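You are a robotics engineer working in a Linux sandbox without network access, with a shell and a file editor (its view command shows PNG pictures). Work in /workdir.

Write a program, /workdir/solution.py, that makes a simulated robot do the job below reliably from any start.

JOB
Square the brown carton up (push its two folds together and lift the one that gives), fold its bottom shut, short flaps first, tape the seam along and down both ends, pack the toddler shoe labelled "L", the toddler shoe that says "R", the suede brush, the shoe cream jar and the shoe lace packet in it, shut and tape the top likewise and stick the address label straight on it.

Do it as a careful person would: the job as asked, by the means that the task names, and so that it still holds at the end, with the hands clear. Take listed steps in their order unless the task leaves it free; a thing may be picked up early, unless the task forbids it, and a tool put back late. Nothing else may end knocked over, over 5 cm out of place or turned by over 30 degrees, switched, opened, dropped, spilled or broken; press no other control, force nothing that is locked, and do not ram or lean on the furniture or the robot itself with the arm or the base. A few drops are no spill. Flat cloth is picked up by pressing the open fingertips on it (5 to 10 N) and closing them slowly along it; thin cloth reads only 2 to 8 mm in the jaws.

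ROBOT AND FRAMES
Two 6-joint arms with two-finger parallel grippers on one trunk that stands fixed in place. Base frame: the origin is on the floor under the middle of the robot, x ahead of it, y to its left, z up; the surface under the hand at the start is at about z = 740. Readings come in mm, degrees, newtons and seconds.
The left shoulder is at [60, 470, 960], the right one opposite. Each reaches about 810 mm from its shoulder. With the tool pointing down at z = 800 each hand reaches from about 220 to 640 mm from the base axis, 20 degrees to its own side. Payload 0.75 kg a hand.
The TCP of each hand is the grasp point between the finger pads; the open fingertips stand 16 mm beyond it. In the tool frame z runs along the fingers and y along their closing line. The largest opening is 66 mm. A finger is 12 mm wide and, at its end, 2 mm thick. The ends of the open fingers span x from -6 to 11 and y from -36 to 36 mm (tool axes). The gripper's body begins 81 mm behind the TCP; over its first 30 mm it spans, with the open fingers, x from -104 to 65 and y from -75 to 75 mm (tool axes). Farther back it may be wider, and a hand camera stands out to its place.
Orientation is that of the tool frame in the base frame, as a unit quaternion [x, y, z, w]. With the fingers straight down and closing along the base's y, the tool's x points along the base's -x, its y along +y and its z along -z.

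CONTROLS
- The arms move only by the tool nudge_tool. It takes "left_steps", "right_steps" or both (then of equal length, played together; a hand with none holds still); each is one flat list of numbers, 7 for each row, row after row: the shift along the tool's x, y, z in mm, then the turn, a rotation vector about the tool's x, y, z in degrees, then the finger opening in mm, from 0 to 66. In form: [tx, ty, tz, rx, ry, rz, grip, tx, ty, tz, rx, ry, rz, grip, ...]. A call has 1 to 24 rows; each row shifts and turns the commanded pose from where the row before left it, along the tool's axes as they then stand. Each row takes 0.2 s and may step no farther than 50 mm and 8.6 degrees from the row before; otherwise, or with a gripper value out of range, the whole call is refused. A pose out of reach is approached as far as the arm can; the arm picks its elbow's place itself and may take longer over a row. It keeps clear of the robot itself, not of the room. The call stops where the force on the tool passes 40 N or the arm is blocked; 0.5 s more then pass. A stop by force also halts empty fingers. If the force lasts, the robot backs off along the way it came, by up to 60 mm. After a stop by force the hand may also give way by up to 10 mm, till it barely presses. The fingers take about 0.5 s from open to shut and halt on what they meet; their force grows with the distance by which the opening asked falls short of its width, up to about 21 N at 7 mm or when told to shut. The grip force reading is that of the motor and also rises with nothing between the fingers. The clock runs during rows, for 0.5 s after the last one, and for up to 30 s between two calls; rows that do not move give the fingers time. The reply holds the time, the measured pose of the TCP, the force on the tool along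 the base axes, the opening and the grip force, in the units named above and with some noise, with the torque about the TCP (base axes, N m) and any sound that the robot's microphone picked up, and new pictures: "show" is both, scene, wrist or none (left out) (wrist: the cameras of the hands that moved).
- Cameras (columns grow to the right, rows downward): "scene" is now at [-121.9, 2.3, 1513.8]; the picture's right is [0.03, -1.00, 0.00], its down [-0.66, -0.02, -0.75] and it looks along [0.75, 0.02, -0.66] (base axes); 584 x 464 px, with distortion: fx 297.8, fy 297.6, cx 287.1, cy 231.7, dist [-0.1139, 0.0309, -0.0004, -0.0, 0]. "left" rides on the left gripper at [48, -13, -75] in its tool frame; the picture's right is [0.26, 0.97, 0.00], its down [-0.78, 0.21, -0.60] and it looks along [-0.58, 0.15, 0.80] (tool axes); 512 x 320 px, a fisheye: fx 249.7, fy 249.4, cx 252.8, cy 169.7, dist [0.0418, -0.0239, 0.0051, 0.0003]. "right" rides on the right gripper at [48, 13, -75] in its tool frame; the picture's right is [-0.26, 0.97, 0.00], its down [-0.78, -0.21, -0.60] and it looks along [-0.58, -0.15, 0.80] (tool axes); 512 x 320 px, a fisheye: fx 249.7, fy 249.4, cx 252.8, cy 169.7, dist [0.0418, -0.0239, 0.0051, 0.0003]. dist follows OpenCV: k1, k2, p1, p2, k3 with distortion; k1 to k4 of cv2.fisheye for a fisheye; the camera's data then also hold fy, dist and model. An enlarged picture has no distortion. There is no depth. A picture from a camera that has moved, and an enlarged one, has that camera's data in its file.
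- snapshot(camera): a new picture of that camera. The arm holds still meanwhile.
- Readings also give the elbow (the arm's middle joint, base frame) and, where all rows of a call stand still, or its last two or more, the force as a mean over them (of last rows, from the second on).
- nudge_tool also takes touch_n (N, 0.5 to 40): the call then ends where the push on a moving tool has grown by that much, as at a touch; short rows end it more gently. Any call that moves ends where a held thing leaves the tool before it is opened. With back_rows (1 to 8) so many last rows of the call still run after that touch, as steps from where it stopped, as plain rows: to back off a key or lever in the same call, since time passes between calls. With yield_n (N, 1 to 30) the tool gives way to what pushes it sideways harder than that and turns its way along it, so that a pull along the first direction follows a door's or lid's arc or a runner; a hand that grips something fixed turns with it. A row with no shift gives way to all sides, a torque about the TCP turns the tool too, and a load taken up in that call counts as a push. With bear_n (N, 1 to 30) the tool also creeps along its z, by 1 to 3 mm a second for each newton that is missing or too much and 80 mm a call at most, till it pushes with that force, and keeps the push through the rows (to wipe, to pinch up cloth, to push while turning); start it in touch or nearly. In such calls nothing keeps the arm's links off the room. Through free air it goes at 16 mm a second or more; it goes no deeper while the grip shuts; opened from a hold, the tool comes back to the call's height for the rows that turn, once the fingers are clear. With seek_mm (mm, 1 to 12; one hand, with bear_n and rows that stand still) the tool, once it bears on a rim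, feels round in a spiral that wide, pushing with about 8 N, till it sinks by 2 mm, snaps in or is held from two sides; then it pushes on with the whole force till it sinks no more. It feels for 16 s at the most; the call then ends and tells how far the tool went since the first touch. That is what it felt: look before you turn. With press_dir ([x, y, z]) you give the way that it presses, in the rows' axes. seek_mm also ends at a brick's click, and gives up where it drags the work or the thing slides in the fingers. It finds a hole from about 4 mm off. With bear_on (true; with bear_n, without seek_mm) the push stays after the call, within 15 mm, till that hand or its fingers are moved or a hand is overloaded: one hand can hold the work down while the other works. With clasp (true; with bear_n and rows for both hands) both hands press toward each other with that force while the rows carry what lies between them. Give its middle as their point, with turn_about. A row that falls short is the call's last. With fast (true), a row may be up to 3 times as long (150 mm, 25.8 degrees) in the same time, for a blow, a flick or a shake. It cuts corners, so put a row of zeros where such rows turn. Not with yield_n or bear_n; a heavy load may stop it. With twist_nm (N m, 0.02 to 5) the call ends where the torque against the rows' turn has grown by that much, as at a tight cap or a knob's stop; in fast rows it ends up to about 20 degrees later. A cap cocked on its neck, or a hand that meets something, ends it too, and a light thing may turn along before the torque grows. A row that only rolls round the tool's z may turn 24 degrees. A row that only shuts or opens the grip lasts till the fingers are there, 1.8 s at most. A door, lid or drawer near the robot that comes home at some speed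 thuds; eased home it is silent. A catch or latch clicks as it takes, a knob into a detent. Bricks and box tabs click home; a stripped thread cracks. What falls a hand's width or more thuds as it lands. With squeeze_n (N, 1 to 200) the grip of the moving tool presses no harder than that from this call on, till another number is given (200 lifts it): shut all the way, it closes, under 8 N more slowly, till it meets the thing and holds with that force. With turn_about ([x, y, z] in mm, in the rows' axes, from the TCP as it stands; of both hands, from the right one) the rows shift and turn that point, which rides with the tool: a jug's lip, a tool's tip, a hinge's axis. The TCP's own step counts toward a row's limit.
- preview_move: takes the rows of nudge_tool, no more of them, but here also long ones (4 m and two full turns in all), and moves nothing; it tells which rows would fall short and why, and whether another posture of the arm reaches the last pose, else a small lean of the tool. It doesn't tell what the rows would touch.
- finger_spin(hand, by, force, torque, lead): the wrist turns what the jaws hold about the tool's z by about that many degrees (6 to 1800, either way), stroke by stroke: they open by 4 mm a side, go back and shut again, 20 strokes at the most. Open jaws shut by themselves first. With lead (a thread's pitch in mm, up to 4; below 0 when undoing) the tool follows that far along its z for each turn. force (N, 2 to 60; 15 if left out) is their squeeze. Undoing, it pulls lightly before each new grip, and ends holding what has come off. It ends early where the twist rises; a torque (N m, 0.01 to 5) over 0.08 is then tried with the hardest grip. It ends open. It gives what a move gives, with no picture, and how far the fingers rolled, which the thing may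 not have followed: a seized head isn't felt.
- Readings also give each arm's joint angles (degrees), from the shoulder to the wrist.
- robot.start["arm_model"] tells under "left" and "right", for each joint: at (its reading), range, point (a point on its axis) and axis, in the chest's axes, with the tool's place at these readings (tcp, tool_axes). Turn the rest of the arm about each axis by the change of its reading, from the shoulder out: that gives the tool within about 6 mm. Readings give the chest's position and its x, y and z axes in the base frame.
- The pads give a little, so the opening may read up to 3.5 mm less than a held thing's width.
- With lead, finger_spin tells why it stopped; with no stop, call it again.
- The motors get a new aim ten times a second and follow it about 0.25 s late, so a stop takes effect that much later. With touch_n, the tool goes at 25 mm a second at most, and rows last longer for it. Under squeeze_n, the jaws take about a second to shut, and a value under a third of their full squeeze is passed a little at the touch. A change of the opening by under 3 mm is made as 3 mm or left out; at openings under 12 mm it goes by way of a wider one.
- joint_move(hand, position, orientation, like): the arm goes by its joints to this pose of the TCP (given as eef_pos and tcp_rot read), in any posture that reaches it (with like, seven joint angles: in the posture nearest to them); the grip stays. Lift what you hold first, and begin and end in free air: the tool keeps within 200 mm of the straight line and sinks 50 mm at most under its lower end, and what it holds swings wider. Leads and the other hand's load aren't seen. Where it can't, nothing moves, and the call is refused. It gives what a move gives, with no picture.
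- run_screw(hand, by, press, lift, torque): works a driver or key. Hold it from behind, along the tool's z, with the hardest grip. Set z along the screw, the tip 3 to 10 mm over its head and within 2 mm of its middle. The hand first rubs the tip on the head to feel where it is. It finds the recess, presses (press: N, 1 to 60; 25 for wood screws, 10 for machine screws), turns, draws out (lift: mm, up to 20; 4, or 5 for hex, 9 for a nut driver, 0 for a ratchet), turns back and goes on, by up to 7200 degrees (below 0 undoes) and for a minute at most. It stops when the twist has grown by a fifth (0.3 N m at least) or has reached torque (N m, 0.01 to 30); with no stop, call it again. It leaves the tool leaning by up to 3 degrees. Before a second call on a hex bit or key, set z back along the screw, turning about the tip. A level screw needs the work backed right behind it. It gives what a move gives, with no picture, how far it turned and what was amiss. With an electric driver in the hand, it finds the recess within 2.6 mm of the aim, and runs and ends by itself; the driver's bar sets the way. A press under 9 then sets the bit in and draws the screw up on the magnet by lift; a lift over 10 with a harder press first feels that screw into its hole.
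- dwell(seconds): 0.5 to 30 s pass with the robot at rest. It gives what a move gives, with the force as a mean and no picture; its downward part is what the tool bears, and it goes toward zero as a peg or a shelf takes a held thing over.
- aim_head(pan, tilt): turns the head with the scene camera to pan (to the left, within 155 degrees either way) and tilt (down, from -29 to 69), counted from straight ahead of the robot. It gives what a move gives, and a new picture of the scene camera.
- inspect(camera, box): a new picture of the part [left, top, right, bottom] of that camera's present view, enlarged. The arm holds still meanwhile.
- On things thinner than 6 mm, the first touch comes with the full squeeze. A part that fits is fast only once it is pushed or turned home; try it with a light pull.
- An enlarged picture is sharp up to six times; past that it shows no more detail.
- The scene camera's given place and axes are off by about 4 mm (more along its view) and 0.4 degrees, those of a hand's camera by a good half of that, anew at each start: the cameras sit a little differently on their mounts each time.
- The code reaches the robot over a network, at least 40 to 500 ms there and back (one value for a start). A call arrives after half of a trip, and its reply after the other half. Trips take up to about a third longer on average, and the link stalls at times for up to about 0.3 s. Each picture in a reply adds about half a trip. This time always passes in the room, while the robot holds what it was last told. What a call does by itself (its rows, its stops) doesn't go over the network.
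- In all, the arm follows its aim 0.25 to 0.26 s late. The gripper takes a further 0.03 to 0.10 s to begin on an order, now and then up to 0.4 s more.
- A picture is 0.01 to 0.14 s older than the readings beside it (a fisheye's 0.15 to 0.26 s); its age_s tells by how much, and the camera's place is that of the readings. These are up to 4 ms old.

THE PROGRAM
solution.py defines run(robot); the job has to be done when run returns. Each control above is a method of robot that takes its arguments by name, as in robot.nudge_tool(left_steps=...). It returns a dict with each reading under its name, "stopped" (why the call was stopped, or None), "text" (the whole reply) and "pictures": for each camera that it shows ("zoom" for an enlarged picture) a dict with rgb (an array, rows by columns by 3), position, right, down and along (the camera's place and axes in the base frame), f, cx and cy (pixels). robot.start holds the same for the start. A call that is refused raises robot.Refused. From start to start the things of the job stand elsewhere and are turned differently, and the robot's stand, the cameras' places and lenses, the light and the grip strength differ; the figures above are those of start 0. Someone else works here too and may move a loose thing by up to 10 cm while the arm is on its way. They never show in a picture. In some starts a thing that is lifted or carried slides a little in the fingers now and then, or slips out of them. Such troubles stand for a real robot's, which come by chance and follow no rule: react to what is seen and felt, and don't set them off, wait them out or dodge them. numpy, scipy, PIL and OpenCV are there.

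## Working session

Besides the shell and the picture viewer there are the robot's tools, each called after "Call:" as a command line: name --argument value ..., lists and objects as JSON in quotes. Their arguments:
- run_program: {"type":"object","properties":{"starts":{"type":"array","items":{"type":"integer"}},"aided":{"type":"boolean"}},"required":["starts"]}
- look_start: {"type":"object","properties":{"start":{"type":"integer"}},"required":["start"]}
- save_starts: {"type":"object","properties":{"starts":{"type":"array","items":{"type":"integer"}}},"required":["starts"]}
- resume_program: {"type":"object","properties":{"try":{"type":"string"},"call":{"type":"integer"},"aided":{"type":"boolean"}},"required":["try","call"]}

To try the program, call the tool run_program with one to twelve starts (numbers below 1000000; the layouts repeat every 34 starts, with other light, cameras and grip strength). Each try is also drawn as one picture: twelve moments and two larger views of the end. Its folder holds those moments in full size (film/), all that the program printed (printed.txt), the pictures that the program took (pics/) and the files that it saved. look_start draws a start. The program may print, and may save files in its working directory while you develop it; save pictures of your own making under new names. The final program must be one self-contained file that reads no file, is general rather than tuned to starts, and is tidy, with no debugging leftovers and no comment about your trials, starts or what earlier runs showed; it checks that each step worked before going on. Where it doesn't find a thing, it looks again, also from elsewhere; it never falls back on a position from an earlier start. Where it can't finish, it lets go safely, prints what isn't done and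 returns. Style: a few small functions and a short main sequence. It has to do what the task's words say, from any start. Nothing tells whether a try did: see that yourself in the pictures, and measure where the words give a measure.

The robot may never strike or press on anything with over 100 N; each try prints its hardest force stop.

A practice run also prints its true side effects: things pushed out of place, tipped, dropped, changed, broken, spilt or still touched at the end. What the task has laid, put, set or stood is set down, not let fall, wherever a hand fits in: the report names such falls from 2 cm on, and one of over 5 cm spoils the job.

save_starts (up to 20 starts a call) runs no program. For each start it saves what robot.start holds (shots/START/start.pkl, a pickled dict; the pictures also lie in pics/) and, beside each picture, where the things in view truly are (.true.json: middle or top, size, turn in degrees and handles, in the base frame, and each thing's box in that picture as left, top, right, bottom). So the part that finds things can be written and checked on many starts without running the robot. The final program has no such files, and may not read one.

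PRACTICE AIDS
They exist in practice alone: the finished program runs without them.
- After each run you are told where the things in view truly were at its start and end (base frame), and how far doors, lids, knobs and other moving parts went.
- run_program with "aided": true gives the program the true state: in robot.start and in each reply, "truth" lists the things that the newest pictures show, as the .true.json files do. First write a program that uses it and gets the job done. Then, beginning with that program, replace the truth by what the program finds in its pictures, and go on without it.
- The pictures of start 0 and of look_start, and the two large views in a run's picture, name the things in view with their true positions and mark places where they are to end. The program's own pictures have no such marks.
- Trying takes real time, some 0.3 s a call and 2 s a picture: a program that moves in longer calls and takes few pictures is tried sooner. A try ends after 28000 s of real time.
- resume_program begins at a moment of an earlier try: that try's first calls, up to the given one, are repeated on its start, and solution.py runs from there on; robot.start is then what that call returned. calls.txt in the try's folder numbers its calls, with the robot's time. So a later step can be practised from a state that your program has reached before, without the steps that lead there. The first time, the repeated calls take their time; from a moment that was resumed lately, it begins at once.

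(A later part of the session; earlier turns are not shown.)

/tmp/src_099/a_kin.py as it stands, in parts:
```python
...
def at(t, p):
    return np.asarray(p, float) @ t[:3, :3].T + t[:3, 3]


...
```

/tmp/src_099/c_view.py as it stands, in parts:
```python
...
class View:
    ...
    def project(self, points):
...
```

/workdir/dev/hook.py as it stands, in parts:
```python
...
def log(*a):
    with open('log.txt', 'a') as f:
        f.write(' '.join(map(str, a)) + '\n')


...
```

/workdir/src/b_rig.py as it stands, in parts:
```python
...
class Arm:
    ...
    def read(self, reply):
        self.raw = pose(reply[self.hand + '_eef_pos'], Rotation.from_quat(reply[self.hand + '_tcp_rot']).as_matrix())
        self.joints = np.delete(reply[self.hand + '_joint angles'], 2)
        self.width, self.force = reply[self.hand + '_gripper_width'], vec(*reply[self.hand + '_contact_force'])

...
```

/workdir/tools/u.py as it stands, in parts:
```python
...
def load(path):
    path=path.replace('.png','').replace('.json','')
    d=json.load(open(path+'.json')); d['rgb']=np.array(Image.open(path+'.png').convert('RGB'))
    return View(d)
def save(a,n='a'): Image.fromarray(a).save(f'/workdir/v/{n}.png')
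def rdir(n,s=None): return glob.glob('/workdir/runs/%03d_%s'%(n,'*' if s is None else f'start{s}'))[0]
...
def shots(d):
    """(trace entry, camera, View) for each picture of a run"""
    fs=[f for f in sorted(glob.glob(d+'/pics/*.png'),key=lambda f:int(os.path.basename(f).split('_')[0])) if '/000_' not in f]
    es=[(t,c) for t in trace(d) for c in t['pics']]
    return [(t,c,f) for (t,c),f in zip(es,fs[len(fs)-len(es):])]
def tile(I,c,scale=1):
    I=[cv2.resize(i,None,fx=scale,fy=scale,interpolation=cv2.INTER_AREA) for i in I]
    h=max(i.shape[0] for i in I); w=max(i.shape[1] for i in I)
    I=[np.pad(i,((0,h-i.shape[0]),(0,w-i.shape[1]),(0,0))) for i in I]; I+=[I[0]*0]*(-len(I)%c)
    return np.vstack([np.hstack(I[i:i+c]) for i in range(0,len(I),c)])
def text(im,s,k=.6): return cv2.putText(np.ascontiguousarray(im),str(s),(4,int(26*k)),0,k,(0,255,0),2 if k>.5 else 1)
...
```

Call:
run_program --starts '[136,137,139,140,142,144,146,147,149,151]'

```text
start 136: the program ran to its end; ended at 884 s after 509 calls; force stops 0; side effects: none; picture: runs/101_start136/film.png
truly, at the start (base frame, mm): brown carton middle [460.0, 94.0, 742.0], turned -98.0 degrees; toddler shoe middle [495.0, 393.0, 762.0], turned 10.0 degrees; brown carton inside top [416.0, 100.0, 828.0], turned -98.0 degrees; toddler shoe middle [397.0, 305.0, 762.0], turned -2.0 degrees; suede brush middle [623.0, 498.0, 754.0], turned 156.0 degrees; shoe cream jar middle [760.0, 372.0, 759.0], turned 80.0 degrees; shoe lace packet middle [566.0, 298.0, 751.0], turned -78.0 degrees; address label middle [538.0, -491.0, 815.0], turned -86.0 degrees; brown carton back bottom flap middle [344.0, -62.0, 752.0], turned to 0.0 degrees (shut 90.0, open 0.0); brown carton back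 wall middle [437.0, -74.0, 752.0], turned to 178.0 degrees (shut 90.0, open 0.0); brown carton front bottom flap middle [367.0, 106.0, 742.0], turned to 0.0 degrees (shut 90.0, open 0.0); brown carton back top flap middle [530.0, -87.0, 752.0], turned to 0.0 degrees (shut 90.0, open 0.0); brown carton left bottom flap middle [375.0, 141.0, 749.0], turned to 0.0 degrees (shut 90.0, open 0.0); brown carton left wall middle [464.0, 129.0, 749.0], turned to 2.0 degrees (shut 90.0, open 0.0); brown carton front top flap middle [553.0, 82.0, 742.0], turned to 0.0 degrees (shut 90.0, open 0.0); brown carton left top flap middle [554.0, 117.0, 749.0], turned to 0.0 degrees (shut 90.0, open 0.0)
truly, at the end (base frame, mm): brown carton middle [361.0, -93.0, 792.0], turned 152.0 degrees; suede brush middle [313.0, -35.0, 761.0], turned -28.0 degrees; shoe cream jar middle [355.0, 6.0, 766.0], turned 53.0 degrees; address label middle [394.0, -39.0, 845.0], turned -27.0 degrees; label feeder middle [564.0, -489.0, 777.0], turned -86.0 degrees; red tape gun middle [501.0, -297.0, 769.0], turned 17.0 degrees
truly, parts that move: brown carton back bottom flap turns from 90 (shut) to 0 (open) degrees: 0 at the start, -14.5 to 90.3 on the way, 90 at the end; brown carton back wall turns from 90 (shut) to 0 (open) degrees: 178 at the start, 75.7 to 178 on the way, 92.3 at the end; brown carton front bottom flap turns from 90 (shut) to 0 (open) degrees: 0 at the start, -1.5 to 90.3 on the way, 90 at the end; brown carton back top flap turns from 90 (shut) to 0 (open) degrees: 0 at the start, 0 to 90.3 on the way, 90.2 at the end; brown carton left bottom flap turns from 90 (shut) to 0 (open) degrees: 0 at the start, 0 to 119.8 on the way, 89.7 at the end; brown carton left wall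 turns from 90 (shut) to 0 (open) degrees: 2 at the start, 2 to 104.3 on the way, 87.7 at the end; brown carton front top flap turns from 90 (shut) to 0 (open) degrees: 0 at the start, -2.7 to 90.3 on the way, 90.2 at the end; brown carton left top flap turns from 90 (shut) to 0 (open) degrees: 0 at the start, 0 to 119.7 on the way, 89.9 at the end

start 137: the program ran to its end; ended at 1455 s after 645 calls; force stops 0; side effects: none; picture: runs/101_start137/film.png
truly, at the start (base frame, mm): toddler shoe middle [421.0, 335.0, 762.0], turned 0.0 degrees; brown carton inside top [446.0, 50.0, 828.0], turned -90.0 degrees; toddler shoe middle [442.0, 242.0, 762.0], turned -177.0 degrees; suede brush middle [556.0, 344.0, 754.0], turned 0.0 degrees; shoe cream jar middle [688.0, 317.0, 759.0], turned -165.0 degrees; shoe lace packet middle [557.0, 415.0, 751.0], turned 34.0 degrees; address label middle [561.0, -500.0, 815.0], turned -90.0 degrees; brown carton left bottom flap middle [401.0, 85.0, 749.0], turned to 0.0 degrees (shut 90.0, open 0.0); brown carton back bottom flap middle [397.0, -120.0, 752.0], turned to 0.0 degrees (shut 90.0, open 0.0); brown carton front bottom flap middle [397.0, 50.0, 742.0], turned to 0.0 degrees (shut 90.0, open 0.0); brown carton left wall middle [491.0, 85.0, 749.0], turned to 2.0 degrees (shut 90.0, open 0.0); brown carton back wall middle [491.0, -120.0, 752.0], turned to 178.0 degrees (shut 90.0, open 0.0); brown carton left top flap middle [581.0, 85.0, 749.0], turned to 0.0 degrees (shut 90.0, open 0.0); brown carton front top flap middle [585.0, 50.0, 742.0], turned to 0.0 degrees (shut 90.0, open 0.0); brown carton back top flap middle [585.0, -120.0, 752.0], turned to 0.0 degrees (shut 90.0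, open 0.0)
truly, at the end (base frame, mm): brown carton middle [366.0, -102.0, 792.0], turned 151.0 degrees; suede brush middle [315.0, -45.0, 761.0], turned -31.0 degrees; shoe cream jar middle [359.0, -1.0, 766.0], turned 173.0 degrees; address label middle [402.0, -69.0, 845.0], turned -119.0 degrees; red tape gun middle [504.0, -342.0, 769.0], turned 5.0 degrees; label feeder middle [587.0, -500.0, 777.0], turned -90.0 degrees
truly, parts that move: brown carton left bottom flap turns from 90 (shut) to 0 (open) degrees: 0 at the start, 0 to 119.8 on the way, 89.7 at the end; brown carton back bottom flap turns from 90 (shut) to 0 (open) degrees: 0 at the start, -2.6 to 90.3 on the way, 90 at the end; brown carton front bottom flap turns from 90 (shut) to 0 (open) degrees: 0 at the start, -1.9 to 90.3 on the way, 90 at the end; brown carton left wall turns from 90 (shut) to 0 (open) degrees: 2 at the start, 2 to 92.1 on the way, 87.7 at the end; brown carton back wall turns from 90 (shut) to 0 (open) degrees: 178 at the start, 87.9 to 178 on the way, 92.3 at the end; brown carton left top flap turns from 90 (shut) to 0 (open) degrees: 0 at the start, 0 to 120.1 on the way, 89.9 at the end; brown carton front top flap turns from 90 (shut) to 0 (open) degrees: 0 at the start, -1.2 to 90.3 on the way, 90.2 at the end; brown carton back top flap turns from 90 (shut) to 0 (open) degrees: 0 at the start, -1.1 to 90.3 on the way, 90.1 at the end

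start 139: the program ran to its end; ended at 906 s after 482 calls; force stops 0; side effects: none; picture: runs/101_start139/film.png
truly, at the start (base frame, mm): brown carton middle [425.0, 62.0, 742.0], turned -85.0 degrees; toddler shoe middle [528.0, 391.0, 762.0], turned -32.0 degrees; brown carton inside top [381.0, 58.0, 828.0], turned -85.0 degrees; toddler shoe middle [398.0, 285.0, 762.0], turned -4.0 degrees; suede brush middle [543.0, 229.0, 754.0], turned 167.0 degrees; shoe cream jar middle [646.0, 191.0, 759.0], turned 45.0 degrees; shoe lace packet middle [730.0, 299.0, 751.0], turned -54.0 degrees; address label middle [584.0, -510.0, 815.0], turned -126.0 degrees; brown carton back bottom flap middle [346.0, -115.0, 752.0], turned to 0.0 degrees (shut 90.0, open 0.0); brown carton back wall middle [439.0, -107.0, 752.0], turned to 178.0 degrees (shut 90.0, open 0.0); brown carton front bottom flap middle [331.0, 54.0, 742.0], turned to 0.0 degrees (shut 90.0, open 0.0); brown carton left bottom flap middle [332.0, 89.0, 749.0], turned to 0.0 degrees (shut 90.0, open 0.0); brown carton left wall middle [422.0, 97.0, 749.0], turned to 2.0 degrees (shut 90.0, open 0.0); brown carton back top flap middle [533.0, -100.0, 752.0], turned to 0.0 degrees (shut 90.0, open 0.0); brown carton front top flap middle [518.0, 70.0, 742.0], turned to 0.0 degrees (shut 90.0, open 0.0); brown carton left top flap middle [512.0, 104.0, 749.0], turned to 0.0 degrees (shut 90.0, open 0.0)
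truly, at the end (base frame, mm): brown carton middle [343.0, -88.0, 792.0], turned 152.0 degrees; suede brush middle [295.0, -30.0, 761.0], turned 149.0 degrees; shoe lace packet middle [320.0, 9.0, 758.0], turned 155.0 degrees; address label middle [378.0, -32.0, 845.0], turned -28.0 degrees; red tape gun middle [498.0, -348.0, 769.0], turned -1.0 degrees; label feeder middle [605.0, -526.0, 777.0], turned -126.0 degrees
truly, parts that move: brown carton back bottom flap turns from 90 (shut) to 0 (open) degrees: 0 at the start, -2.5 to 90.3 on the way, 90 at the end; brown carton back wall turns from 90 (shut) to 0 (open) degrees: 178 at the start, 88.7 to 178 on the way, 92.3 at the end; brown carton front bottom flap turns from 90 (shut) to 0 (open) degrees: 0 at the start, -2 to 90.3 on the way, 90 at the end; brown carton left bottom flap turns from 90 (shut) to 0 (open) degrees: 0 at the start, 0 to 118.4 on the way, 89.7 at the end; brown carton left wall turns from 90 (shut) to 0 (open) degrees: 2 at the start, 2 to 91.3 on the way, 87.7 at the end; brown carton back top flap turns from 90 (shut) to 0 (open) degrees: 0 at the start, 0 to 90.3 on the way, 90.2 at the end; brown carton front top flap turns from 90 (shut) to 0 (open) degrees: 0 at the start, -2.5 to 90.3 on the way, 90.3 at the end; brown carton left top flap turns from 90 (shut) to 0 (open) degrees: 0 at the start, 0 to 120.5 on the way, 90 at the end

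start 140: the program ran to its end; ended at 1546 s after 700 calls; force stops 0; side effects: none; picture: runs/101_start140/film.png
truly, at the start (base frame, mm): brown carton middle [379.0, 73.0, 742.0], turned -84.0 degrees; toddler shoe middle [437.0, 443.0, 762.0], turned 31.0 degrees; brown carton inside top [335.0, 69.0, 828.0], turned -84.0 degrees; toddler shoe middle [357.0, 272.0, 762.0], turned 12.0 degrees; suede brush middle [537.0, 288.0, 754.0], turned -42.0 degrees; shoe cream jar middle [568.0, 186.0, 759.0], turned 160.0 degrees; shoe lace packet middle [672.0, 328.0, 751.0], turned 176.0 degrees; address label middle [438.0, -504.0, 815.0], turned -74.0 degrees; brown carton back bottom flap middle [304.0, -105.0, 752.0], turned to 0.0 degrees (shut 90.0, open 0.0); brown carton front bottom flap middle [286.0, 63.0, 742.0], turned to 0.0 degrees (shut 90.0, open 0.0); brown carton back wall middle [397.0, -96.0, 752.0], turned to 178.0 degrees (shut 90.0, open 0.0); brown carton left bottom flap middle [286.0, 99.0, 749.0], turned to 0.0 degrees (shut 90.0, open 0.0); brown carton left wall middle [375.0, 108.0, 749.0], turned to 2.0 degrees (shut 90.0, open 0.0); brown carton left top flap middle [465.0, 118.0, 749.0], turned to 0.0 degrees (shut 90.0, open 0.0); brown carton back top flap middle [490.0, -86.0, 752.0], turned to 0.0 degrees (shut 90.0, open 0.0); brown carton front top flap middle [473.0, 83.0, 742.0], turned to 0.0 degrees (shut 90.0, open 0.0)
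truly, at the end (base frame, mm): brown carton middle [370.0, -101.0, 792.0], turned 152.0 degrees; suede brush middle [320.0, -45.0, 761.0], turned -36.0 degrees; shoe lace packet middle [350.0, -7.0, 758.0], turned 152.0 degrees; address label middle [401.0, -48.0, 845.0], turned -27.0 degrees; label feeder middle [463.0, -497.0, 777.0], turned -74.0 degrees
truly, parts that move: brown carton back bottom flap turns from 90 (shut) to 0 (open) degrees: 0 at the start, -2.5 to 90.3 on the way, 90 at the end; brown carton front bottom flap turns from 90 (shut) to 0 (open) degrees: 0 at the start, -1.8 to 90.3 on the way, 90 at the end; brown carton back wall turns from 90 (shut) to 0 (open) degrees: 178 at the start, 88.3 to 178 on the way, 92.3 at the end; brown carton left bottom flap turns from 90 (shut) to 0 (open) degrees: 0 at the start, 0 to 120.8 on the way, 89.7 at the end; brown carton left wall turns from 90 (shut) to 0 (open) degrees: 2 at the start, 2 to 91.7 on the way, 87.7 at the end; brown carton left top flap turns from 90 (shut) to 0 (open) degrees: 0 at the start, 0 to 118.9 on the way, 89.9 at the end; brown carton back top flap turns from 90 (shut) to 0 (open) degrees: 0 at the start, -0.4 to 90.3 on the way, 90.2 at the end; brown carton front top flap turns from 90 (shut) to 0 (open) degrees: 0 at the start, -2.1 to 90.3 on the way, 90.2 at the end

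start 142: the program ran to its end; ended at 963 s after 532 calls; force stops 0; side effects: none; picture: runs/101_start142/film.png
truly, at the start (base frame, mm): brown carton middle [395.0, 34.0, 742.0], turned -105.0 degrees; toddler shoe middle [336.0, 232.0, 762.0], turned -6.0 degrees; brown carton inside top [352.0, 46.0, 828.0], turned -105.0 degrees; toddler shoe middle [511.0, 263.0, 762.0], turned 8.0 degrees; suede brush middle [564.0, 72.0, 754.0], turned 70.0 degrees; shoe cream jar middle [409.0, 382.0, 759.0], turned -106.0 degrees; shoe lace packet middle [690.0, 264.0, 751.0], turned 150.0 degrees; address label middle [557.0, -560.0, 815.0], turned -104.0 degrees; brown carton left wall middle [404.0, 68.0, 749.0], turned to 2.0 degrees (shut 90.0, open 0.0); brown carton left bottom flap middle [317.0, 91.0, 749.0], turned to 0.0 degrees (shut 90.0, open 0.0); brown carton back bottom flap middle [261.0, -106.0, 752.0], turned to 0.0 degrees (shut 90.0, open 0.0); brown carton back wall middle [352.0, -130.0, 752.0], turned to 178.0 degrees (shut 90.0, open 0.0); brown carton left top flap middle [491.0, 45.0, 749.0], turned to 0.0 degrees (shut 90.0, open 0.0); brown carton front bottom flap middle [304.0, 58.0, 742.0], turned to 0.0 degrees (shut 90.0, open 0.0); brown carton back top flap middle [442.0, -154.0, 752.0], turned to 0.0 degrees (shut 90.0, open 0.0); brown carton front top flap middle [486.0, 11.0, 742.0], turned to 0.0 degrees (shut 90.0, open 0.0)
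truly, at the end (base frame, mm): brown carton middle [352.0, -114.0, 792.0], turned 152.0 degrees; suede brush middle [336.0, 0.0, 761.0], turned -27.0 degrees; shoe cream jar middle [318.0, -60.0, 766.0], turned -131.0 degrees; address label middle [385.0, -55.0, 845.0], turned -28.0 degrees; red tape gun middle [444.0, -358.0, 769.0], turned 17.0 degrees; fan grille middle [398.0, 708.0, 752.0], turned -90.0 degrees; timer knob middle [483.0, 658.0, 750.0], turned -140.0 degrees; label feeder middle [582.0, -567.0, 777.0], turned -104.0 degrees; shoe nozzle middle [534.0, 731.0, 789.0], turned -82.0 degrees
truly, parts that move: brown carton left wall turns from 90 (shut) to 0 (open) degrees: 2 at the start, 2 to 97.4 on the way, 87.7 at the end; brown carton left bottom flap turns from 90 (shut) to 0 (open) degrees: 0 at the start, 0 to 121.4 on the way, 89.7 at the end; brown carton back bottom flap turns from 90 (shut) to 0 (open) degrees: 0 at the start, -2.5 to 90.3 on the way, 90 at the end; brown carton back wall turns from 90 (shut) to 0 (open) degrees: 178 at the start, 82.6 to 178 on the way, 92.3 at the end; brown carton left top flap turns from 90 (shut) to 0 (open) degrees: 0 at the start, 0 to 117.6 on the way, 90 at the end; brown carton front bottom flap turns from 90 (shut) to 0 (open) degrees: 0 at the start, -1.7 to 90.3 on the way, 90 at the end; brown carton back top flap turns from 90 (shut) to 0 (open) degrees: 0 at the start, 0 to 90.3 on the way, 90.2 at the end; brown carton front top flap turns from 90 (shut) to 0 (open) degrees: 0 at the start, -2.4 to 90.3 on the way, 90.2 at the end

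start 144: the program ran to its end; ended at 1103 s after 604 calls; force stops 0; side effects: none; picture: runs/101_start144/film.png
truly, at the start (base frame, mm): brown carton middle [491.0, 150.0, 742.0], turned -90.0 degrees; toddler shoe middle [421.0, 435.0, 762.0], turned 0.0 degrees; brown carton inside top [446.0, 150.0, 828.0], turned -90.0 degrees; toddler shoe middle [421.0, 345.0, 762.0], turned 0.0 degrees; suede brush middle [459.0, 537.0, 754.0], turned -103.0 degrees; shoe cream jar middle [709.0, 463.0, 759.0], turned 49.0 degrees; shoe lace packet middle [643.0, 372.0, 751.0], turned 168.0 degrees; address label middle [561.0, -400.0, 815.0], turned -90.0 degrees; brown carton back bottom flap middle [397.0, -20.0, 752.0], turned to 0.0 degrees (shut 90.0, open 0.0); brown carton front bottom flap middle [397.0, 150.0, 742.0], turned to 0.0 degrees (shut 90.0, open 0.0); brown carton left bottom flap middle [401.0, 185.0, 749.0], turned to 0.0 degrees (shut 90.0, open 0.0); brown carton back wall middle [491.0, -20.0, 752.0], turned to 178.0 degrees (shut 90.0, open 0.0); brown carton left wall middle [491.0, 185.0, 749.0], turned to 2.0 degrees (shut 90.0, open 0.0); brown carton back top flap middle [585.0, -20.0, 752.0], turned to 0.0 degrees (shut 90.0, open 0.0); brown carton front top flap middle [585.0, 150.0, 742.0], turned to 0.0 degrees (shut 90.0, open 0.0); brown carton left top flap middle [581.0, 185.0, 749.0], turned to 0.0 degrees (shut 90.0, open 0.0)
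truly, at the end (base frame, mm): brown carton middle [341.0, -89.0, 792.0], turned 151.0 degrees; suede brush middle [292.0, -31.0, 761.0], turned 150.0 degrees; shoe cream jar middle [334.0, 13.0, 766.0], turned 18.0 degrees; address label middle [374.0, -35.0, 845.0], turned -28.0 degrees; label feeder middle [587.0, -400.0, 777.0], turned -90.0 degrees
truly, parts that move: brown carton back bottom flap turns from 90 (shut) to 0 (open) degrees: 0 at the start, -2.5 to 90.3 on the way, 90 at the end; brown carton front bottom flap turns from 90 (shut) to 0 (open) degrees: 0 at the start, -2.5 to 90.3 on the way, 90 at the end; brown carton left bottom flap turns from 90 (shut) to 0 (open) degrees: 0 at the start, 0 to 118.4 on the way, 89.7 at the end; brown carton back wall turns from 90 (shut) to 0 (open) degrees: 178 at the start, 87.9 to 178 on the way, 92.3 at the end; brown carton left wall turns from 90 (shut) to 0 (open) degrees: 2 at the start, 2 to 92.1 on the way, 87.7 at the end; brown carton back top flap turns from 90 (shut) to 0 (open) degrees: 0 at the start, 0 to 90.3 on the way, 90.2 at the end; brown carton front top flap turns from 90 (shut) to 0 (open) degrees: 0 at the start, -2.7 to 90.4 on the way, 90.2 at the end; brown carton left top flap turns from 90 (shut) to 0 (open) degrees: 0 at the start, 0 to 120.6 on the way, 89.9 at the end

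start 146: the program ran to its end; ended at 153 s after 98 calls; force stops 0; side effects: none; picture: runs/101_start146/film.png
truly, at the start (base frame, mm): brown carton middle [441.0, 0.0, 742.0], turned -90.0 degrees; toddler shoe middle [371.0, 285.0, 762.0], turned 0.0 degrees; brown carton inside top [396.0, 0.0, 828.0], turned -90.0 degrees; toddler shoe middle [371.0, 195.0, 762.0], turned 0.0 degrees; suede brush middle [623.0, 100.0, 754.0], turned 63.0 degrees; shoe cream jar middle [675.0, 202.0, 759.0], turned -39.0 degrees; shoe lace packet middle [554.0, 365.0, 751.0], turned -57.0 degrees; address label middle [511.0, -550.0, 815.0], turned -90.0 degrees; brown carton back bottom flap middle [347.0, -170.0, 752.0], turned to 0.0 degrees (shut 90.0, open 0.0); brown carton back wall middle [441.0, -170.0, 752.0], turned to 178.0 degrees (shut 90.0, open 0.0); brown carton front bottom flap middle [347.0, 0.0, 742.0], turned to 0.0 degrees (shut 90.0, open 0.0); brown carton left bottom flap middle [351.0, 35.0, 749.0], turned to 0.0 degrees (shut 90.0, open 0.0); brown carton left wall middle [441.0, 35.0, 749.0], turned to 2.0 degrees (shut 90.0, open 0.0); brown carton back top flap middle [535.0, -170.0, 752.0], turned to 0.0 degrees (shut 90.0, open 0.0); brown carton left top flap middle [531.0, 35.0, 749.0], turned to 0.0 degrees (shut 90.0, open 0.0); brown carton front top flap middle [535.0, 0.0, 742.0], turned to 0.0 degrees (shut 90.0, open 0.0)
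truly, at the end (base frame, mm): brown carton middle [441.0, -13.0, 742.0], turned -90.0 degrees; toddler shoe middle [371.0, 285.0, 762.0], turned 0.0 degrees; brown carton inside top [397.0, -13.0, 829.0], turned -90.0 degrees; toddler shoe middle [371.0, 195.0, 762.0], turned 0.0 degrees; suede brush middle [623.0, 100.0, 754.0], turned 63.0 degrees; shoe cream jar middle [675.0, 202.0, 759.0], turned -39.0 degrees; shoe lace packet middle [554.0, 365.0, 751.0], turned -57.0 degrees; address label middle [511.0, -550.0, 815.0], turned -90.0 degrees; red tape gun middle [456.0, -398.0, 769.0], turned 4.0 degrees; label feeder middle [537.0, -550.0, 777.0], turned -90.0 degrees; fan grille middle [448.0, 708.0, 752.0], turned -90.0 degrees; timer knob middle [533.0, 658.0, 750.0], turned -140.0 degrees; brown carton right bottom flap middle [352.0, -219.0, 745.0], turned to -0.0 degrees (shut 90.0, open 0.0)
truly, parts that move: brown carton back bottom flap turns from 90 (shut) to 0 (open) degrees: 0 at the start, 0 to 0 on the way, 0 at the end; brown carton back wall turns from 90 (shut) to 0 (open) degrees: 178 at the start, 178 to 178 on the way, 178 at the end; brown carton front bottom flap turns from 90 (shut) to 0 (open) degrees: 0 at the start, 0 to 0 on the way, -0 at the end; brown carton left bottom flap turns from 90 (shut) to 0 (open) degrees: 0 at the start, 0 to 0 on the way, 0 at the end; brown carton left wall turns from 90 (shut) to 0 (open) degrees: 2 at the start, 2 to 2 on the way, 2 at the end; brown carton back top flap turns from 90 (shut) to 0 (open) degrees: 0 at the start, 0 to 0 on the way, 0 at the end; brown carton left top flap turns from 90 (shut) to 0 (open) degrees: 0 at the start, 0 to 0 on the way, 0 at the end; brown carton front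 top flap turns from 90 (shut) to 0 (open) degrees: 0 at the start, 0 to 0 on the way, -0 at the end

start 147: the program ran to its end; ended at 1010 s after 469 calls; force stops 0; side effects: none; picture: runs/101_start147/film.png
truly, at the start (base frame, mm): toddler shoe middle [421.0, 435.0, 762.0], turned 0.0 degrees; brown carton inside top [446.0, 150.0, 828.0], turned -90.0 degrees; toddler shoe middle [628.0, 525.0, 762.0], turned 92.0 degrees; suede brush middle [641.0, 346.0, 754.0], turned -95.0 degrees; shoe cream jar middle [717.0, 429.0, 759.0], turned -109.0 degrees; shoe lace packet middle [546.0, 458.0, 751.0], turned 126.0 degrees; address label middle [561.0, -400.0, 815.0], turned -90.0 degrees; brown carton back bottom flap middle [397.0, -20.0, 752.0], turned to 0.0 degrees (shut 90.0, open 0.0); brown carton front bottom flap middle [397.0, 150.0, 742.0], turned to 0.0 degrees (shut 90.0, open 0.0); brown carton left bottom flap middle [401.0, 185.0, 749.0], turned to 0.0 degrees (shut 90.0, open 0.0); brown carton back wall middle [491.0, -20.0, 752.0], turned to 178.0 degrees (shut 90.0, open 0.0); brown carton left wall middle [491.0, 185.0, 749.0], turned to 2.0 degrees (shut 90.0, open 0.0); brown carton back top flap middle [585.0, -20.0, 752.0], turned to 0.0 degrees (shut 90.0, open 0.0); brown carton front top flap middle [585.0, 150.0, 742.0], turned to 0.0 degrees (shut 90.0, open 0.0); brown carton left top flap middle [581.0, 185.0, 749.0], turned to 0.0 degrees (shut 90.0, open 0.0); red tape gun middle [505.0, -248.0, 769.0], turned 5.0 degrees
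truly, at the end (base frame, mm): brown carton middle [356.0, -101.0, 792.0], turned 151.0 degrees; shoe cream jar middle [351.0, 3.0, 766.0], turned -140.0 degrees; shoe lace packet middle [310.0, -41.0, 758.0], turned -29.0 degrees; address label middle [394.0, -70.0, 845.0], turned -118.0 degrees; label feeder middle [587.0, -400.0, 777.0], turned -90.0 degrees
truly, parts that move: brown carton back bottom flap turns from 90 (shut) to 0 (open) degrees: 0 at the start, -2.6 to 90.3 on the way, 90 at the end; brown carton front bottom flap turns from 90 (shut) to 0 (open) degrees: 0 at the start, -1.8 to 90.3 on the way, 90 at the end; brown carton left bottom flap turns from 90 (shut) to 0 (open) degrees: 0 at the start, 0 to 118.4 on the way, 89.7 at the end; brown carton back wall turns from 90 (shut) to 0 (open) degrees: 178 at the start, 87.9 to 178 on the way, 92.3 at the end; brown carton left wall turns from 90 (shut) to 0 (open) degrees: 2 at the start, 2 to 92.1 on the way, 87.7 at the end; brown carton back top flap turns from 90 (shut) to 0 (open) degrees: 0 at the start, 0 to 90.3 on the way, 90.1 at the end; brown carton front top flap turns from 90 (shut) to 0 (open) degrees: 0 at the start, -1.3 to 90.3 on the way, 90.2 at the end; brown carton left top flap turns from 90 (shut) to 0 (open) degrees: 0 at the start, 0 to 118.9 on the way, 89.9 at the end

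start 149: the program ran to its end; ended at 1235 s after 611 calls; force stops 0; side effects: none; picture: runs/101_start149/film.png
truly, at the start (base frame, mm): brown carton middle [441.0, 150.0, 742.0], turned -90.0 degrees; toddler shoe middle [371.0, 435.0, 762.0], turned 0.0 degrees; brown carton inside top [396.0, 150.0, 828.0], turned -90.0 degrees; toddler shoe middle [371.0, 345.0, 762.0], turned 0.0 degrees; suede brush middle [600.0, 522.0, 754.0], turned -69.0 degrees; shoe cream jar middle [493.0, 466.0, 759.0], turned 170.0 degrees; shoe lace packet middle [631.0, 392.0, 751.0], turned 68.0 degrees; address label middle [511.0, -400.0, 815.0], turned -90.0 degrees; brown carton back bottom flap middle [347.0, -20.0, 752.0], turned to 0.0 degrees (shut 90.0, open 0.0); brown carton back wall middle [441.0, -20.0, 752.0], turned to 178.0 degrees (shut 90.0, open 0.0); brown carton front bottom flap middle [347.0, 150.0, 742.0], turned to 0.0 degrees (shut 90.0, open 0.0); brown carton left bottom flap middle [351.0, 185.0, 749.0], turned to 0.0 degrees (shut 90.0, open 0.0); brown carton back top flap middle [535.0, -20.0, 752.0], turned to 0.0 degrees (shut 90.0, open 0.0); brown carton left wall middle [441.0, 185.0, 749.0], turned to 2.0 degrees (shut 90.0, open 0.0); brown carton front top flap middle [535.0, 150.0, 742.0], turned to 0.0 degrees (shut 90.0, open 0.0); brown carton left top flap middle [531.0, 185.0, 749.0], turned to 0.0 degrees (shut 90.0, open 0.0)
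truly, at the end (base frame, mm): brown carton middle [351.0, -85.0, 792.0], turned 150.0 degrees; suede brush middle [303.0, -26.0, 761.0], turned 148.0 degrees; shoe lace packet middle [328.0, 16.0, 758.0], turned 151.0 degrees; address label middle [400.0, -64.0, 845.0], turned -120.0 degrees; label feeder middle [537.0, -400.0, 777.0], turned -90.0 degrees; red tape gun middle [454.0, -248.0, 769.0], turned 6.0 degrees
truly, parts that move: brown carton back bottom flap turns from 90 (shut) to 0 (open) degrees: 0 at the start, -2.5 to 90.3 on the way, 90 at the end; brown carton back wall turns from 90 (shut) to 0 (open) degrees: 178 at the start, 88.1 to 178 on the way, 92.3 at the end; brown carton front bottom flap turns from 90 (shut) to 0 (open) degrees: 0 at the start, -2.1 to 90.3 on the way, 90 at the end; brown carton left bottom flap turns from 90 (shut) to 0 (open) degrees: 0 at the start, 0 to 122 on the way, 89.7 at the end; brown carton back top flap turns from 90 (shut) to 0 (open) degrees: 0 at the start, -0.3 to 90.3 on the way, 90.2 at the end; brown carton left wall turns from 90 (shut) to 0 (open) degrees: 2 at the start, 2 to 91.9 on the way, 87.7 at the end; brown carton front top flap turns from 90 (shut) to 0 (open) degrees: 0 at the start, -1.6 to 90.4 on the way, 90.2 at the end; brown carton left top flap turns from 90 (shut) to 0 (open) degrees: 0 at the start, 0 to 118 on the way, 90 at the end

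start 151: the program ran to its end; ended at 921 s after 533 calls; force stops 0; side effects: none; picture: runs/101_start151/film.png
truly, at the start (base frame, mm): brown carton middle [421.0, 76.0, 742.0], turned -75.0 degrees; toddler shoe middle [454.0, 350.0, 762.0], turned -2.0 degrees; brown carton inside top [378.0, 64.0, 828.0], turned -75.0 degrees; toddler shoe middle [429.0, 449.0, 762.0], turned -6.0 degrees; suede brush middle [308.0, 328.0, 754.0], turned -126.0 degrees; shoe cream jar middle [618.0, 338.0, 759.0], turned -11.0 degrees; shoe lace packet middle [612.0, 244.0, 751.0], turned -119.0 degrees; address label middle [552.0, -480.0, 815.0], turned -88.0 degrees; brown carton back bottom flap middle [374.0, -112.0, 752.0], turned to 0.0 degrees (shut 90.0, open 0.0); brown carton front bottom flap middle [331.0, 52.0, 742.0], turned to 0.0 degrees (shut 90.0, open 0.0); brown carton left bottom flap middle [325.0, 87.0, 749.0], turned to 0.0 degrees (shut 90.0, open 0.0); brown carton back wall middle [465.0, -88.0, 752.0], turned to 178.0 degrees (shut 90.0, open 0.0); brown carton left wall middle [412.0, 110.0, 749.0], turned to 2.0 degrees (shut 90.0, open 0.0); brown carton back top flap middle [556.0, -64.0, 752.0], turned to 0.0 degrees (shut 90.0, open 0.0); brown carton front top flap middle [512.0, 100.0, 742.0], turned to 0.0 degrees (shut 90.0, open 0.0); brown carton left top flap middle [499.0, 133.0, 749.0], turned to 0.0 degrees (shut 90.0, open 0.0)
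truly, at the end (base frame, mm): brown carton middle [349.0, -94.0, 792.0], turned 151.0 degrees; suede brush middle [298.0, -37.0, 761.0], turned 149.0 degrees; shoe lace packet middle [322.0, 8.0, 758.0], turned 151.0 degrees; address label middle [397.0, -68.0, 845.0], turned -118.0 degrees; label feeder middle [578.0, -479.0, 777.0], turned -88.0 degrees
truly, parts that move: brown carton back bottom flap turns from 90 (shut) to 0 (open) degrees: 0 at the start, -2.5 to 90.3 on the way, 90 at the end; brown carton front bottom flap turns from 90 (shut) to 0 (open) degrees: 0 at the start, -1.9 to 90.3 on the way, 90 at the end; brown carton left bottom flap turns from 90 (shut) to 0 (open) degrees: 0 at the start, 0 to 121.4 on the way, 89.7 at the end; brown carton back wall turns from 90 (shut) to 0 (open) degrees: 178 at the start, 88.6 to 178 on the way, 92.3 at the end; brown carton left wall turns from 90 (shut) to 0 (open) degrees: 2 at the start, 2 to 91.4 on the way, 87.7 at the end; brown carton back top flap turns from 90 (shut) to 0 (open) degrees: 0 at the start, 0 to 90.3 on the way, 90.2 at the end; brown carton front top flap turns from 90 (shut) to 0 (open) degrees: 0 at the start, -3.1 to 90.3 on the way, 90.2 at the end; brown carton left top flap turns from 90 (shut) to 0 (open) degrees: 0 at the start, 0 to 120.2 on the way, 89.9 at the end
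```

```bash
cd /workdir; cat > tools/m.sh <<'E'
#!/bin/bash
# m.sh run: troubles, stops and tape logs only
for d in /workdir/runs/$(printf %03d $1)_*; do echo "-- $(basename $d)"; grep -E '!!|STOP|GAVE|FAIL|REFUSED|^   > (slide|shift|draw|carry)|^   ~ (\[|tints)' $d/log.txt | sed -e "s/\['//g; s/'\]//g; s/', '/:/g" -e 's/  */ /g' -e 's/Trouble while trying to //' | cut -c1-${W:-150} | awk '/^ > |tints/{printf "%s;",$0; p=1; next}{if(p)print ""; p=0; print}END{if(p)print ""}' | sed -e 's/ ~ tints/ T/g' -e 's/ > //g'; done
E
chmod +x tools/m.sh; tools/m.sh 101 | cut -c1-260
```

```text
-- 101_start136
 !! start the other short flap: the short flap has sprung open
shift_gun (503 -300 17) (511 -257 1);
 ~ [2 -1 -1 0] | | r(25) | | [5 0 -2 1] | | rrr | rrr | | [4 2 -2 0] | | r | | S | [6 1 1 0]
 T 45 41; T 64 66; T 60 54 54 53 49 49 46 42 38 32 27 16 9; T 22 23 23 26 26 28 29 32 34 41 38 38 40;carry;draw_in jar;
 ~ [1 0 0 0] | | r(25) | | [6 1 0 1] | | rrr | rrr | | [4 3 0 0] | | r | | S | [6 3 4 0]
 T 40 35; T 66 67; T 60 57 56 54 52 50 47 46 41 38 32 22 10; T 24 25 26 27 30 32 34 38 41 44 45 45 48;shift_gun (510 -251 1) (503 -300 17);
-- 101_start137
slide_flat (489 49 0) (430 39 5);shift_gun (506 -345 5) (522 -305 -11);
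 ~ [1 -2 -3 0] | | r(24) | | [5 -2 -5 1] | | rrr | rrrr | | [2 0 -4 0] | | r | | S | [3 1 -3 0]
 T 55 0; T 57 61; T 55 50 49 50 46 47 46 43 40 37 34 31 29; T 25 24 23 26 25 27 28 27 28 35 34 29 28;
 !! tape the bottom: a part of the seam is without tape
 ~ [0 -2 -2 0] | | r(23) | | [3 -2 -3 1] | | rrr | rrr | r | [1 0 -3 0] | | r | | S | [2 0 -2 0]
 T 59 0; T 56 59; T 54 48 50 48 46 46 44 43 39 37 35 32 29; T 26 27 27 29 28 29 31 31 38 38 35 29 28;
 !! tape the bottom: a part of the seam is without tape
carry;
 ~ [0 -2 -3 0] | | r(24) | | [3 -1 -4 1] | | rrr | rrrr | | [1 0 -4 0] | | r | | S | [2 1 -3 0]
 T 57 1; T 53 58; T 54 49 50 49 48 46 45 45 41 38 36 33 29; T 25 25 25 26 26 27 28 29 38 37 34 28 27;carry;carry;draw_in jar;
 ~ [0 0 -1 0] | | r(24) | | [3 0 0 1] | | rrr | rrr | | [2 2 -1 0] | | r | | S | [2 3 0 0]
 T 59 55; T 65 65; T 54 53 53 50 48 46 43 42 39 35 30 23 17; T 22 25 25 26 27 28 30 32 35 39 36 34 33;shift_gun (526 -290 -9) (506 -345 5);
-- 101_start139
 ~ [1 0 0 0] | | r(26) | | [6 1 0 0] | | rrr | rrr | r | [5 2 0 0] | | r(24) | (23) | S | [9 3 9 0]
 T 44 43; T 57 61; T 58 52 52 49 48 47 46 45 42 39 36 34 32; T 22 20 21 23 23 24 25 27 37 33 34 34 33;carry;draw_in jar;draw_in packet;
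 ~ [0 -1 -1 0] | | r(26) | | [5 0 0 0] | | rrr | rrr | | [4 1 0 0] | | r(24) | (23) | S | [6 1 5 0]
 T 45 39; T 60 59; T 55 53 52 49 49 46 45 44 42 39 35 35 32; T 21 21 22 23 25 25 27 31 34 35 36 38 42;
-- 101_start140
slide_flat (376 72 6) (415 32 10);
 !! square the carton up: the folds do not give
 !! square the carton up: the folds do not give
slide_flat (418 17 9) (415 27 10);
 ~ [0 0 -1 0] | | r(24) | | [4 0 -3 1] | | rrr | rrrr | | [2 1 -3 0] | | r | | S | [4 1 -2 0]
 T 54 3; T 43 46; T 51 46 45 43 41 38 36 34 32 29 27 25 24; T 22 19 19 19 20 21 21 22 40 39 42 27 29;
 !! tape the bottom: a part of the seam is without tape
 ~ [1 0 1 0] | | r(24) | | [4 0 1 1] | | rrr | rrr | r | [3 1 1 0] | | r | | S | [5 1 2 0]
 T 51 1; T 42 46; T 49 44 43 41 38 37 34 34 31 29 27 26 27; T 22 20 19 19 21 22 22 23 41 40 37 27 27;
 !! tape the bottom: a part of the seam is without tape
carry;
 #349 STOP tape_seam:put_gun:bring_gun_back:move stopped in row 6 (right hand): the held thing left the tool; the commanded pose is now the measured o
 ~ [0 0 0 0] | | r(24) | | [4 0 -2 1] | | rrr | rrrr | | [5 3 -1 0] | | r | | S
 T 53 1; T 40 43; T 49 44 43 42 38 38 37 35 31 29 28 26 25; T 23 20 18 19 20 20 22 22 40 39 40 27 28;carry;carry;draw_in packet;
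 !! tape the top: the gun is not where it was
shift_gun (356 -427 31) (396 -356 7);
 REFUSED joint_move it found no way there; nothing moved
 !! tape the top: joint_move was refused: it found no way there; nothing moved
shift_gun (391 -352 8) (446 -317 -8);
 ~ [0 0 0 0] | | r(24) | | [4 0 0 1] | | rrr | rrr | | [3 1 -1 0] | | r | | S | [4 2 0 0]
 T 67 64; T 56 60; T 50 48 46 43 40 37 35 33 29 26 18 9 5; T 18 15 16 19 18 21 22 26 37 38 41 36 40;shift_gun (446 -312 -7) (542 -313 2);
-- 101_start142
slide_flat (394 38 -15) (385 18 0);shift_gun (440 -356 17) (456 -293 -7);
 ~ [0 -2 0 0] | | r(25) | | [4 0 0 1] | | rrr | rrr | | [4 0 0 0] | | r | | S | [4 1 1 0]
 T 72 71; T 39 39; T 53 51 50 49 48 48 47 47 45 45 43 43 43; T 35 12 14 13 15 16 16 18 28 30 33 29 31;carry;draw_in packet;draw_in brush;
 ~ [2 -2 0 0] | | r(25) | | [6 0 0 1] | | rrr | rrr | | [6 0 0 0] | | r | | S | [6 1 1 0]
 T 71 66; T 53 58; T 51 51 52 53 53 50 53 52 51 49 49 51 54; T 24 13 13 14 15 16 19 21 27 30 31 30 33;shift_gun (456 -294 -6) (439 -356 17);
-- 101_start144
slide_flat (491 149 0) (430 129 5);
 ~ [1 -1 0 1] | | r(26) | | [6 0 0 1] | | rrr | rrr | | [6 0 0 0] | | (23) | (24) | | [9 1 5 0]
 T 1 1; T 65 71; T 48 45 42 35 30 23 19 12 5 7 13 19 23; T 28 26 27 30 32 34 36 40 44 41 42 44 48;
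 !! tape the bottom: a part of the seam is without tape
 ~ [0 -2 0 1] | | r(26) | | [5 0 0 2] | | rrr | rrr | | [6 0 -1 0] | | (23) | (23) | | [8 0 5 0]
 T 1 1; T 64 70; T 48 45 41 35 29 23 19 11 5 8 14 19 23; T 26 25 27 31 32 35 37 39 45 43 42 44 48;
 !! tape the bottom: a part of the seam is without tape
 ~ [1 -1 0 1] | | r(26) | | [7 0 0 1] | | rrr | rrr | | [6 0 0 0] | | (24) | (24) | | [10 1 11 0]
 T 1 0; T 64 71; T 47 45 41 34 28 23 19 12 5 8 13 19 23; T 26 26 28 30 32 34 37 39 44 43 42 44 48;carry;draw_in jar;
 !! pack the fifth thing: the jar is not in the fingers
 ~ [0 -2 0 1] | | r(26) | | [6 0 1 1] | | rrr | rrr | | [6 0 0 0] | | r(24) | (24) | S | [8 0 5 0]
 T 25 20; T 72 70; T 50 44 41 35 32 27 22 14 9 4 9 12 16; T 28 31 33 33 37 40 43 47 45 48 47 47 50;
-- 101_start146
 !! square the carton up: the folds do not give
 !! square the carton up: the carton has been moved
 !! square the carton up: the carton has been moved
 !! square the carton up: the carton has been moved
 !! square the carton up: the carton has been moved
GAVE UP square
-- 101_start147
 ~ [1 -3 0 1] | | r(26) | | [6 -2 -2 1] | | rrr | rrr | | [4 0 -3 0] | | r | | S | [5 0 0 0]
 T 36 33; T 47 52; T 40 36 28 19 9 5 3 4 7 8 10 12 12; T 27 34 36 38 38 40 44 46 48 50 45 44 47;carry;draw_in brush;draw_in jar;
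 ~ [1 -3 0 1] | | r(26) | | [6 -1 0 1] | | rrr | rrr | | [5 0 1 0] | | r | | S | [6 0 4 0]
 T 34 31; T 64 64; T 37 29 22 14 8 4 3 4 4 5 6 6 4; T 29 38 40 41 43 45 50 52 51 55 50 47 44;
-- 101_start149
 ~ [2 -2 -4 0] | | r(24) | | [4 0 -3 1] | | rrr | rrr | | [2 2 -4 0] | | r | | S | [3 1 -3 0]
 T 45 1; T 55 65; T 38 34 32 29 25 21 18 13 5 5 15 20 27; T 35 30 30 33 34 36 38 39 53 53 48 46 45;
 !! tape the bottom: a part of the seam is without tape
carry;
 ~ [1 0 -1 0] | | r | | [2 0 -1 2] | | (24) | S | | [1 1 -2 0] | r | r | rr(23) | rS | [1 0 -4 1]
 T 55 1; T 67 69; T 58 54 53 51 49 49 47 47 45 43 41 42 42; T 24 24 24 25 27 29 33 34 48 49 44 40 45;
 !! tape the bottom: a part of the seam is without tape
carry;
 ~ [2 0 -1 0] | | r(25) | | [5 1 -2 1] | | rrr | rrr | | [3 3 -2 0] | | r | | S | [5 2 -1 0]
 T 40 37; T 57 62; T 48 43 41 38 35 32 30 26 21 18 9 4 10; T 40 30 28 31 33 35 37 39 50 50 46 46 48;carry;
 ~ [1 0 -1 0] | | r(25) | | [4 1 -1 1] | | rrr | rrr | | [3 2 -1 0] | | r | | S | [4 1 0 0]
 T 58 54; T 70 71; T 49 47 43 40 37 33 30 26 21 15 6 9 12; T 30 28 29 31 34 37 40 45 45 48 49 49 52;
-- 101_start151
 !! square the carton up: the folds do not give
 !! square the carton up: the folds do not give
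shift_gun (559 -313 10) (532 -267 -6);
 ~ [0 0 -1 0] | | r(25) | | [3 1 0 1] | | rrr | rrr | | [3 2 -1 0] | | r | | S | [3 3 0 0]
 T 51 50; T 53 61; T 55 53 52 52 50 49 46 44 42 37 33 28 22; T 26 23 22 25 22 20 22 27 38 36 33 26 27;carry;draw_in packet;
 ~ [0 0 -1 0] | | r(25) | | [5 1 0 1] | | rrr | rrr | | [4 2 0 0] | | r | | S | [5 3 3 0]
 T 59 52; T 69 69; T 55 53 53 52 52 50 49 47 43 42 36 29 24; T 21 24 25 24 25 27 27 29 32 34 33 29 31;shift_gun (537 -262 -3) (559 -313 10);
```

```bash
cd /workdir && cat > /tmp/ne.py <<'E'
exec(open('/workdir/tools/u.py').read())
I=[]
for s in map(int,sys.argv[2:]):
    k=0
    for t,c,f in shots(rdir(int(sys.argv[1]),s)):
        if c=='zoom' and t.get('tag')=='tape_on' and k<1:
            v=load(f); v.pose=v.given@t['rig'][0]; C=t['carton'][1]; W=C['place']@C['attitude']
            p=v.project(at(W,(0,123.5,40)))[0].astype(int); r=110
            im=v.rgb[max(p[1]-r,0):p[1]+r,max(p[0]-r,0):p[0]+r]; I.append(text(cv2.resize(im,(330,330)),s)); k+=1
save(tile(I,3))
E
python3 /tmp/ne.py 101 136 137 140 144 147 149 && echo ok
```

```text
ok
```

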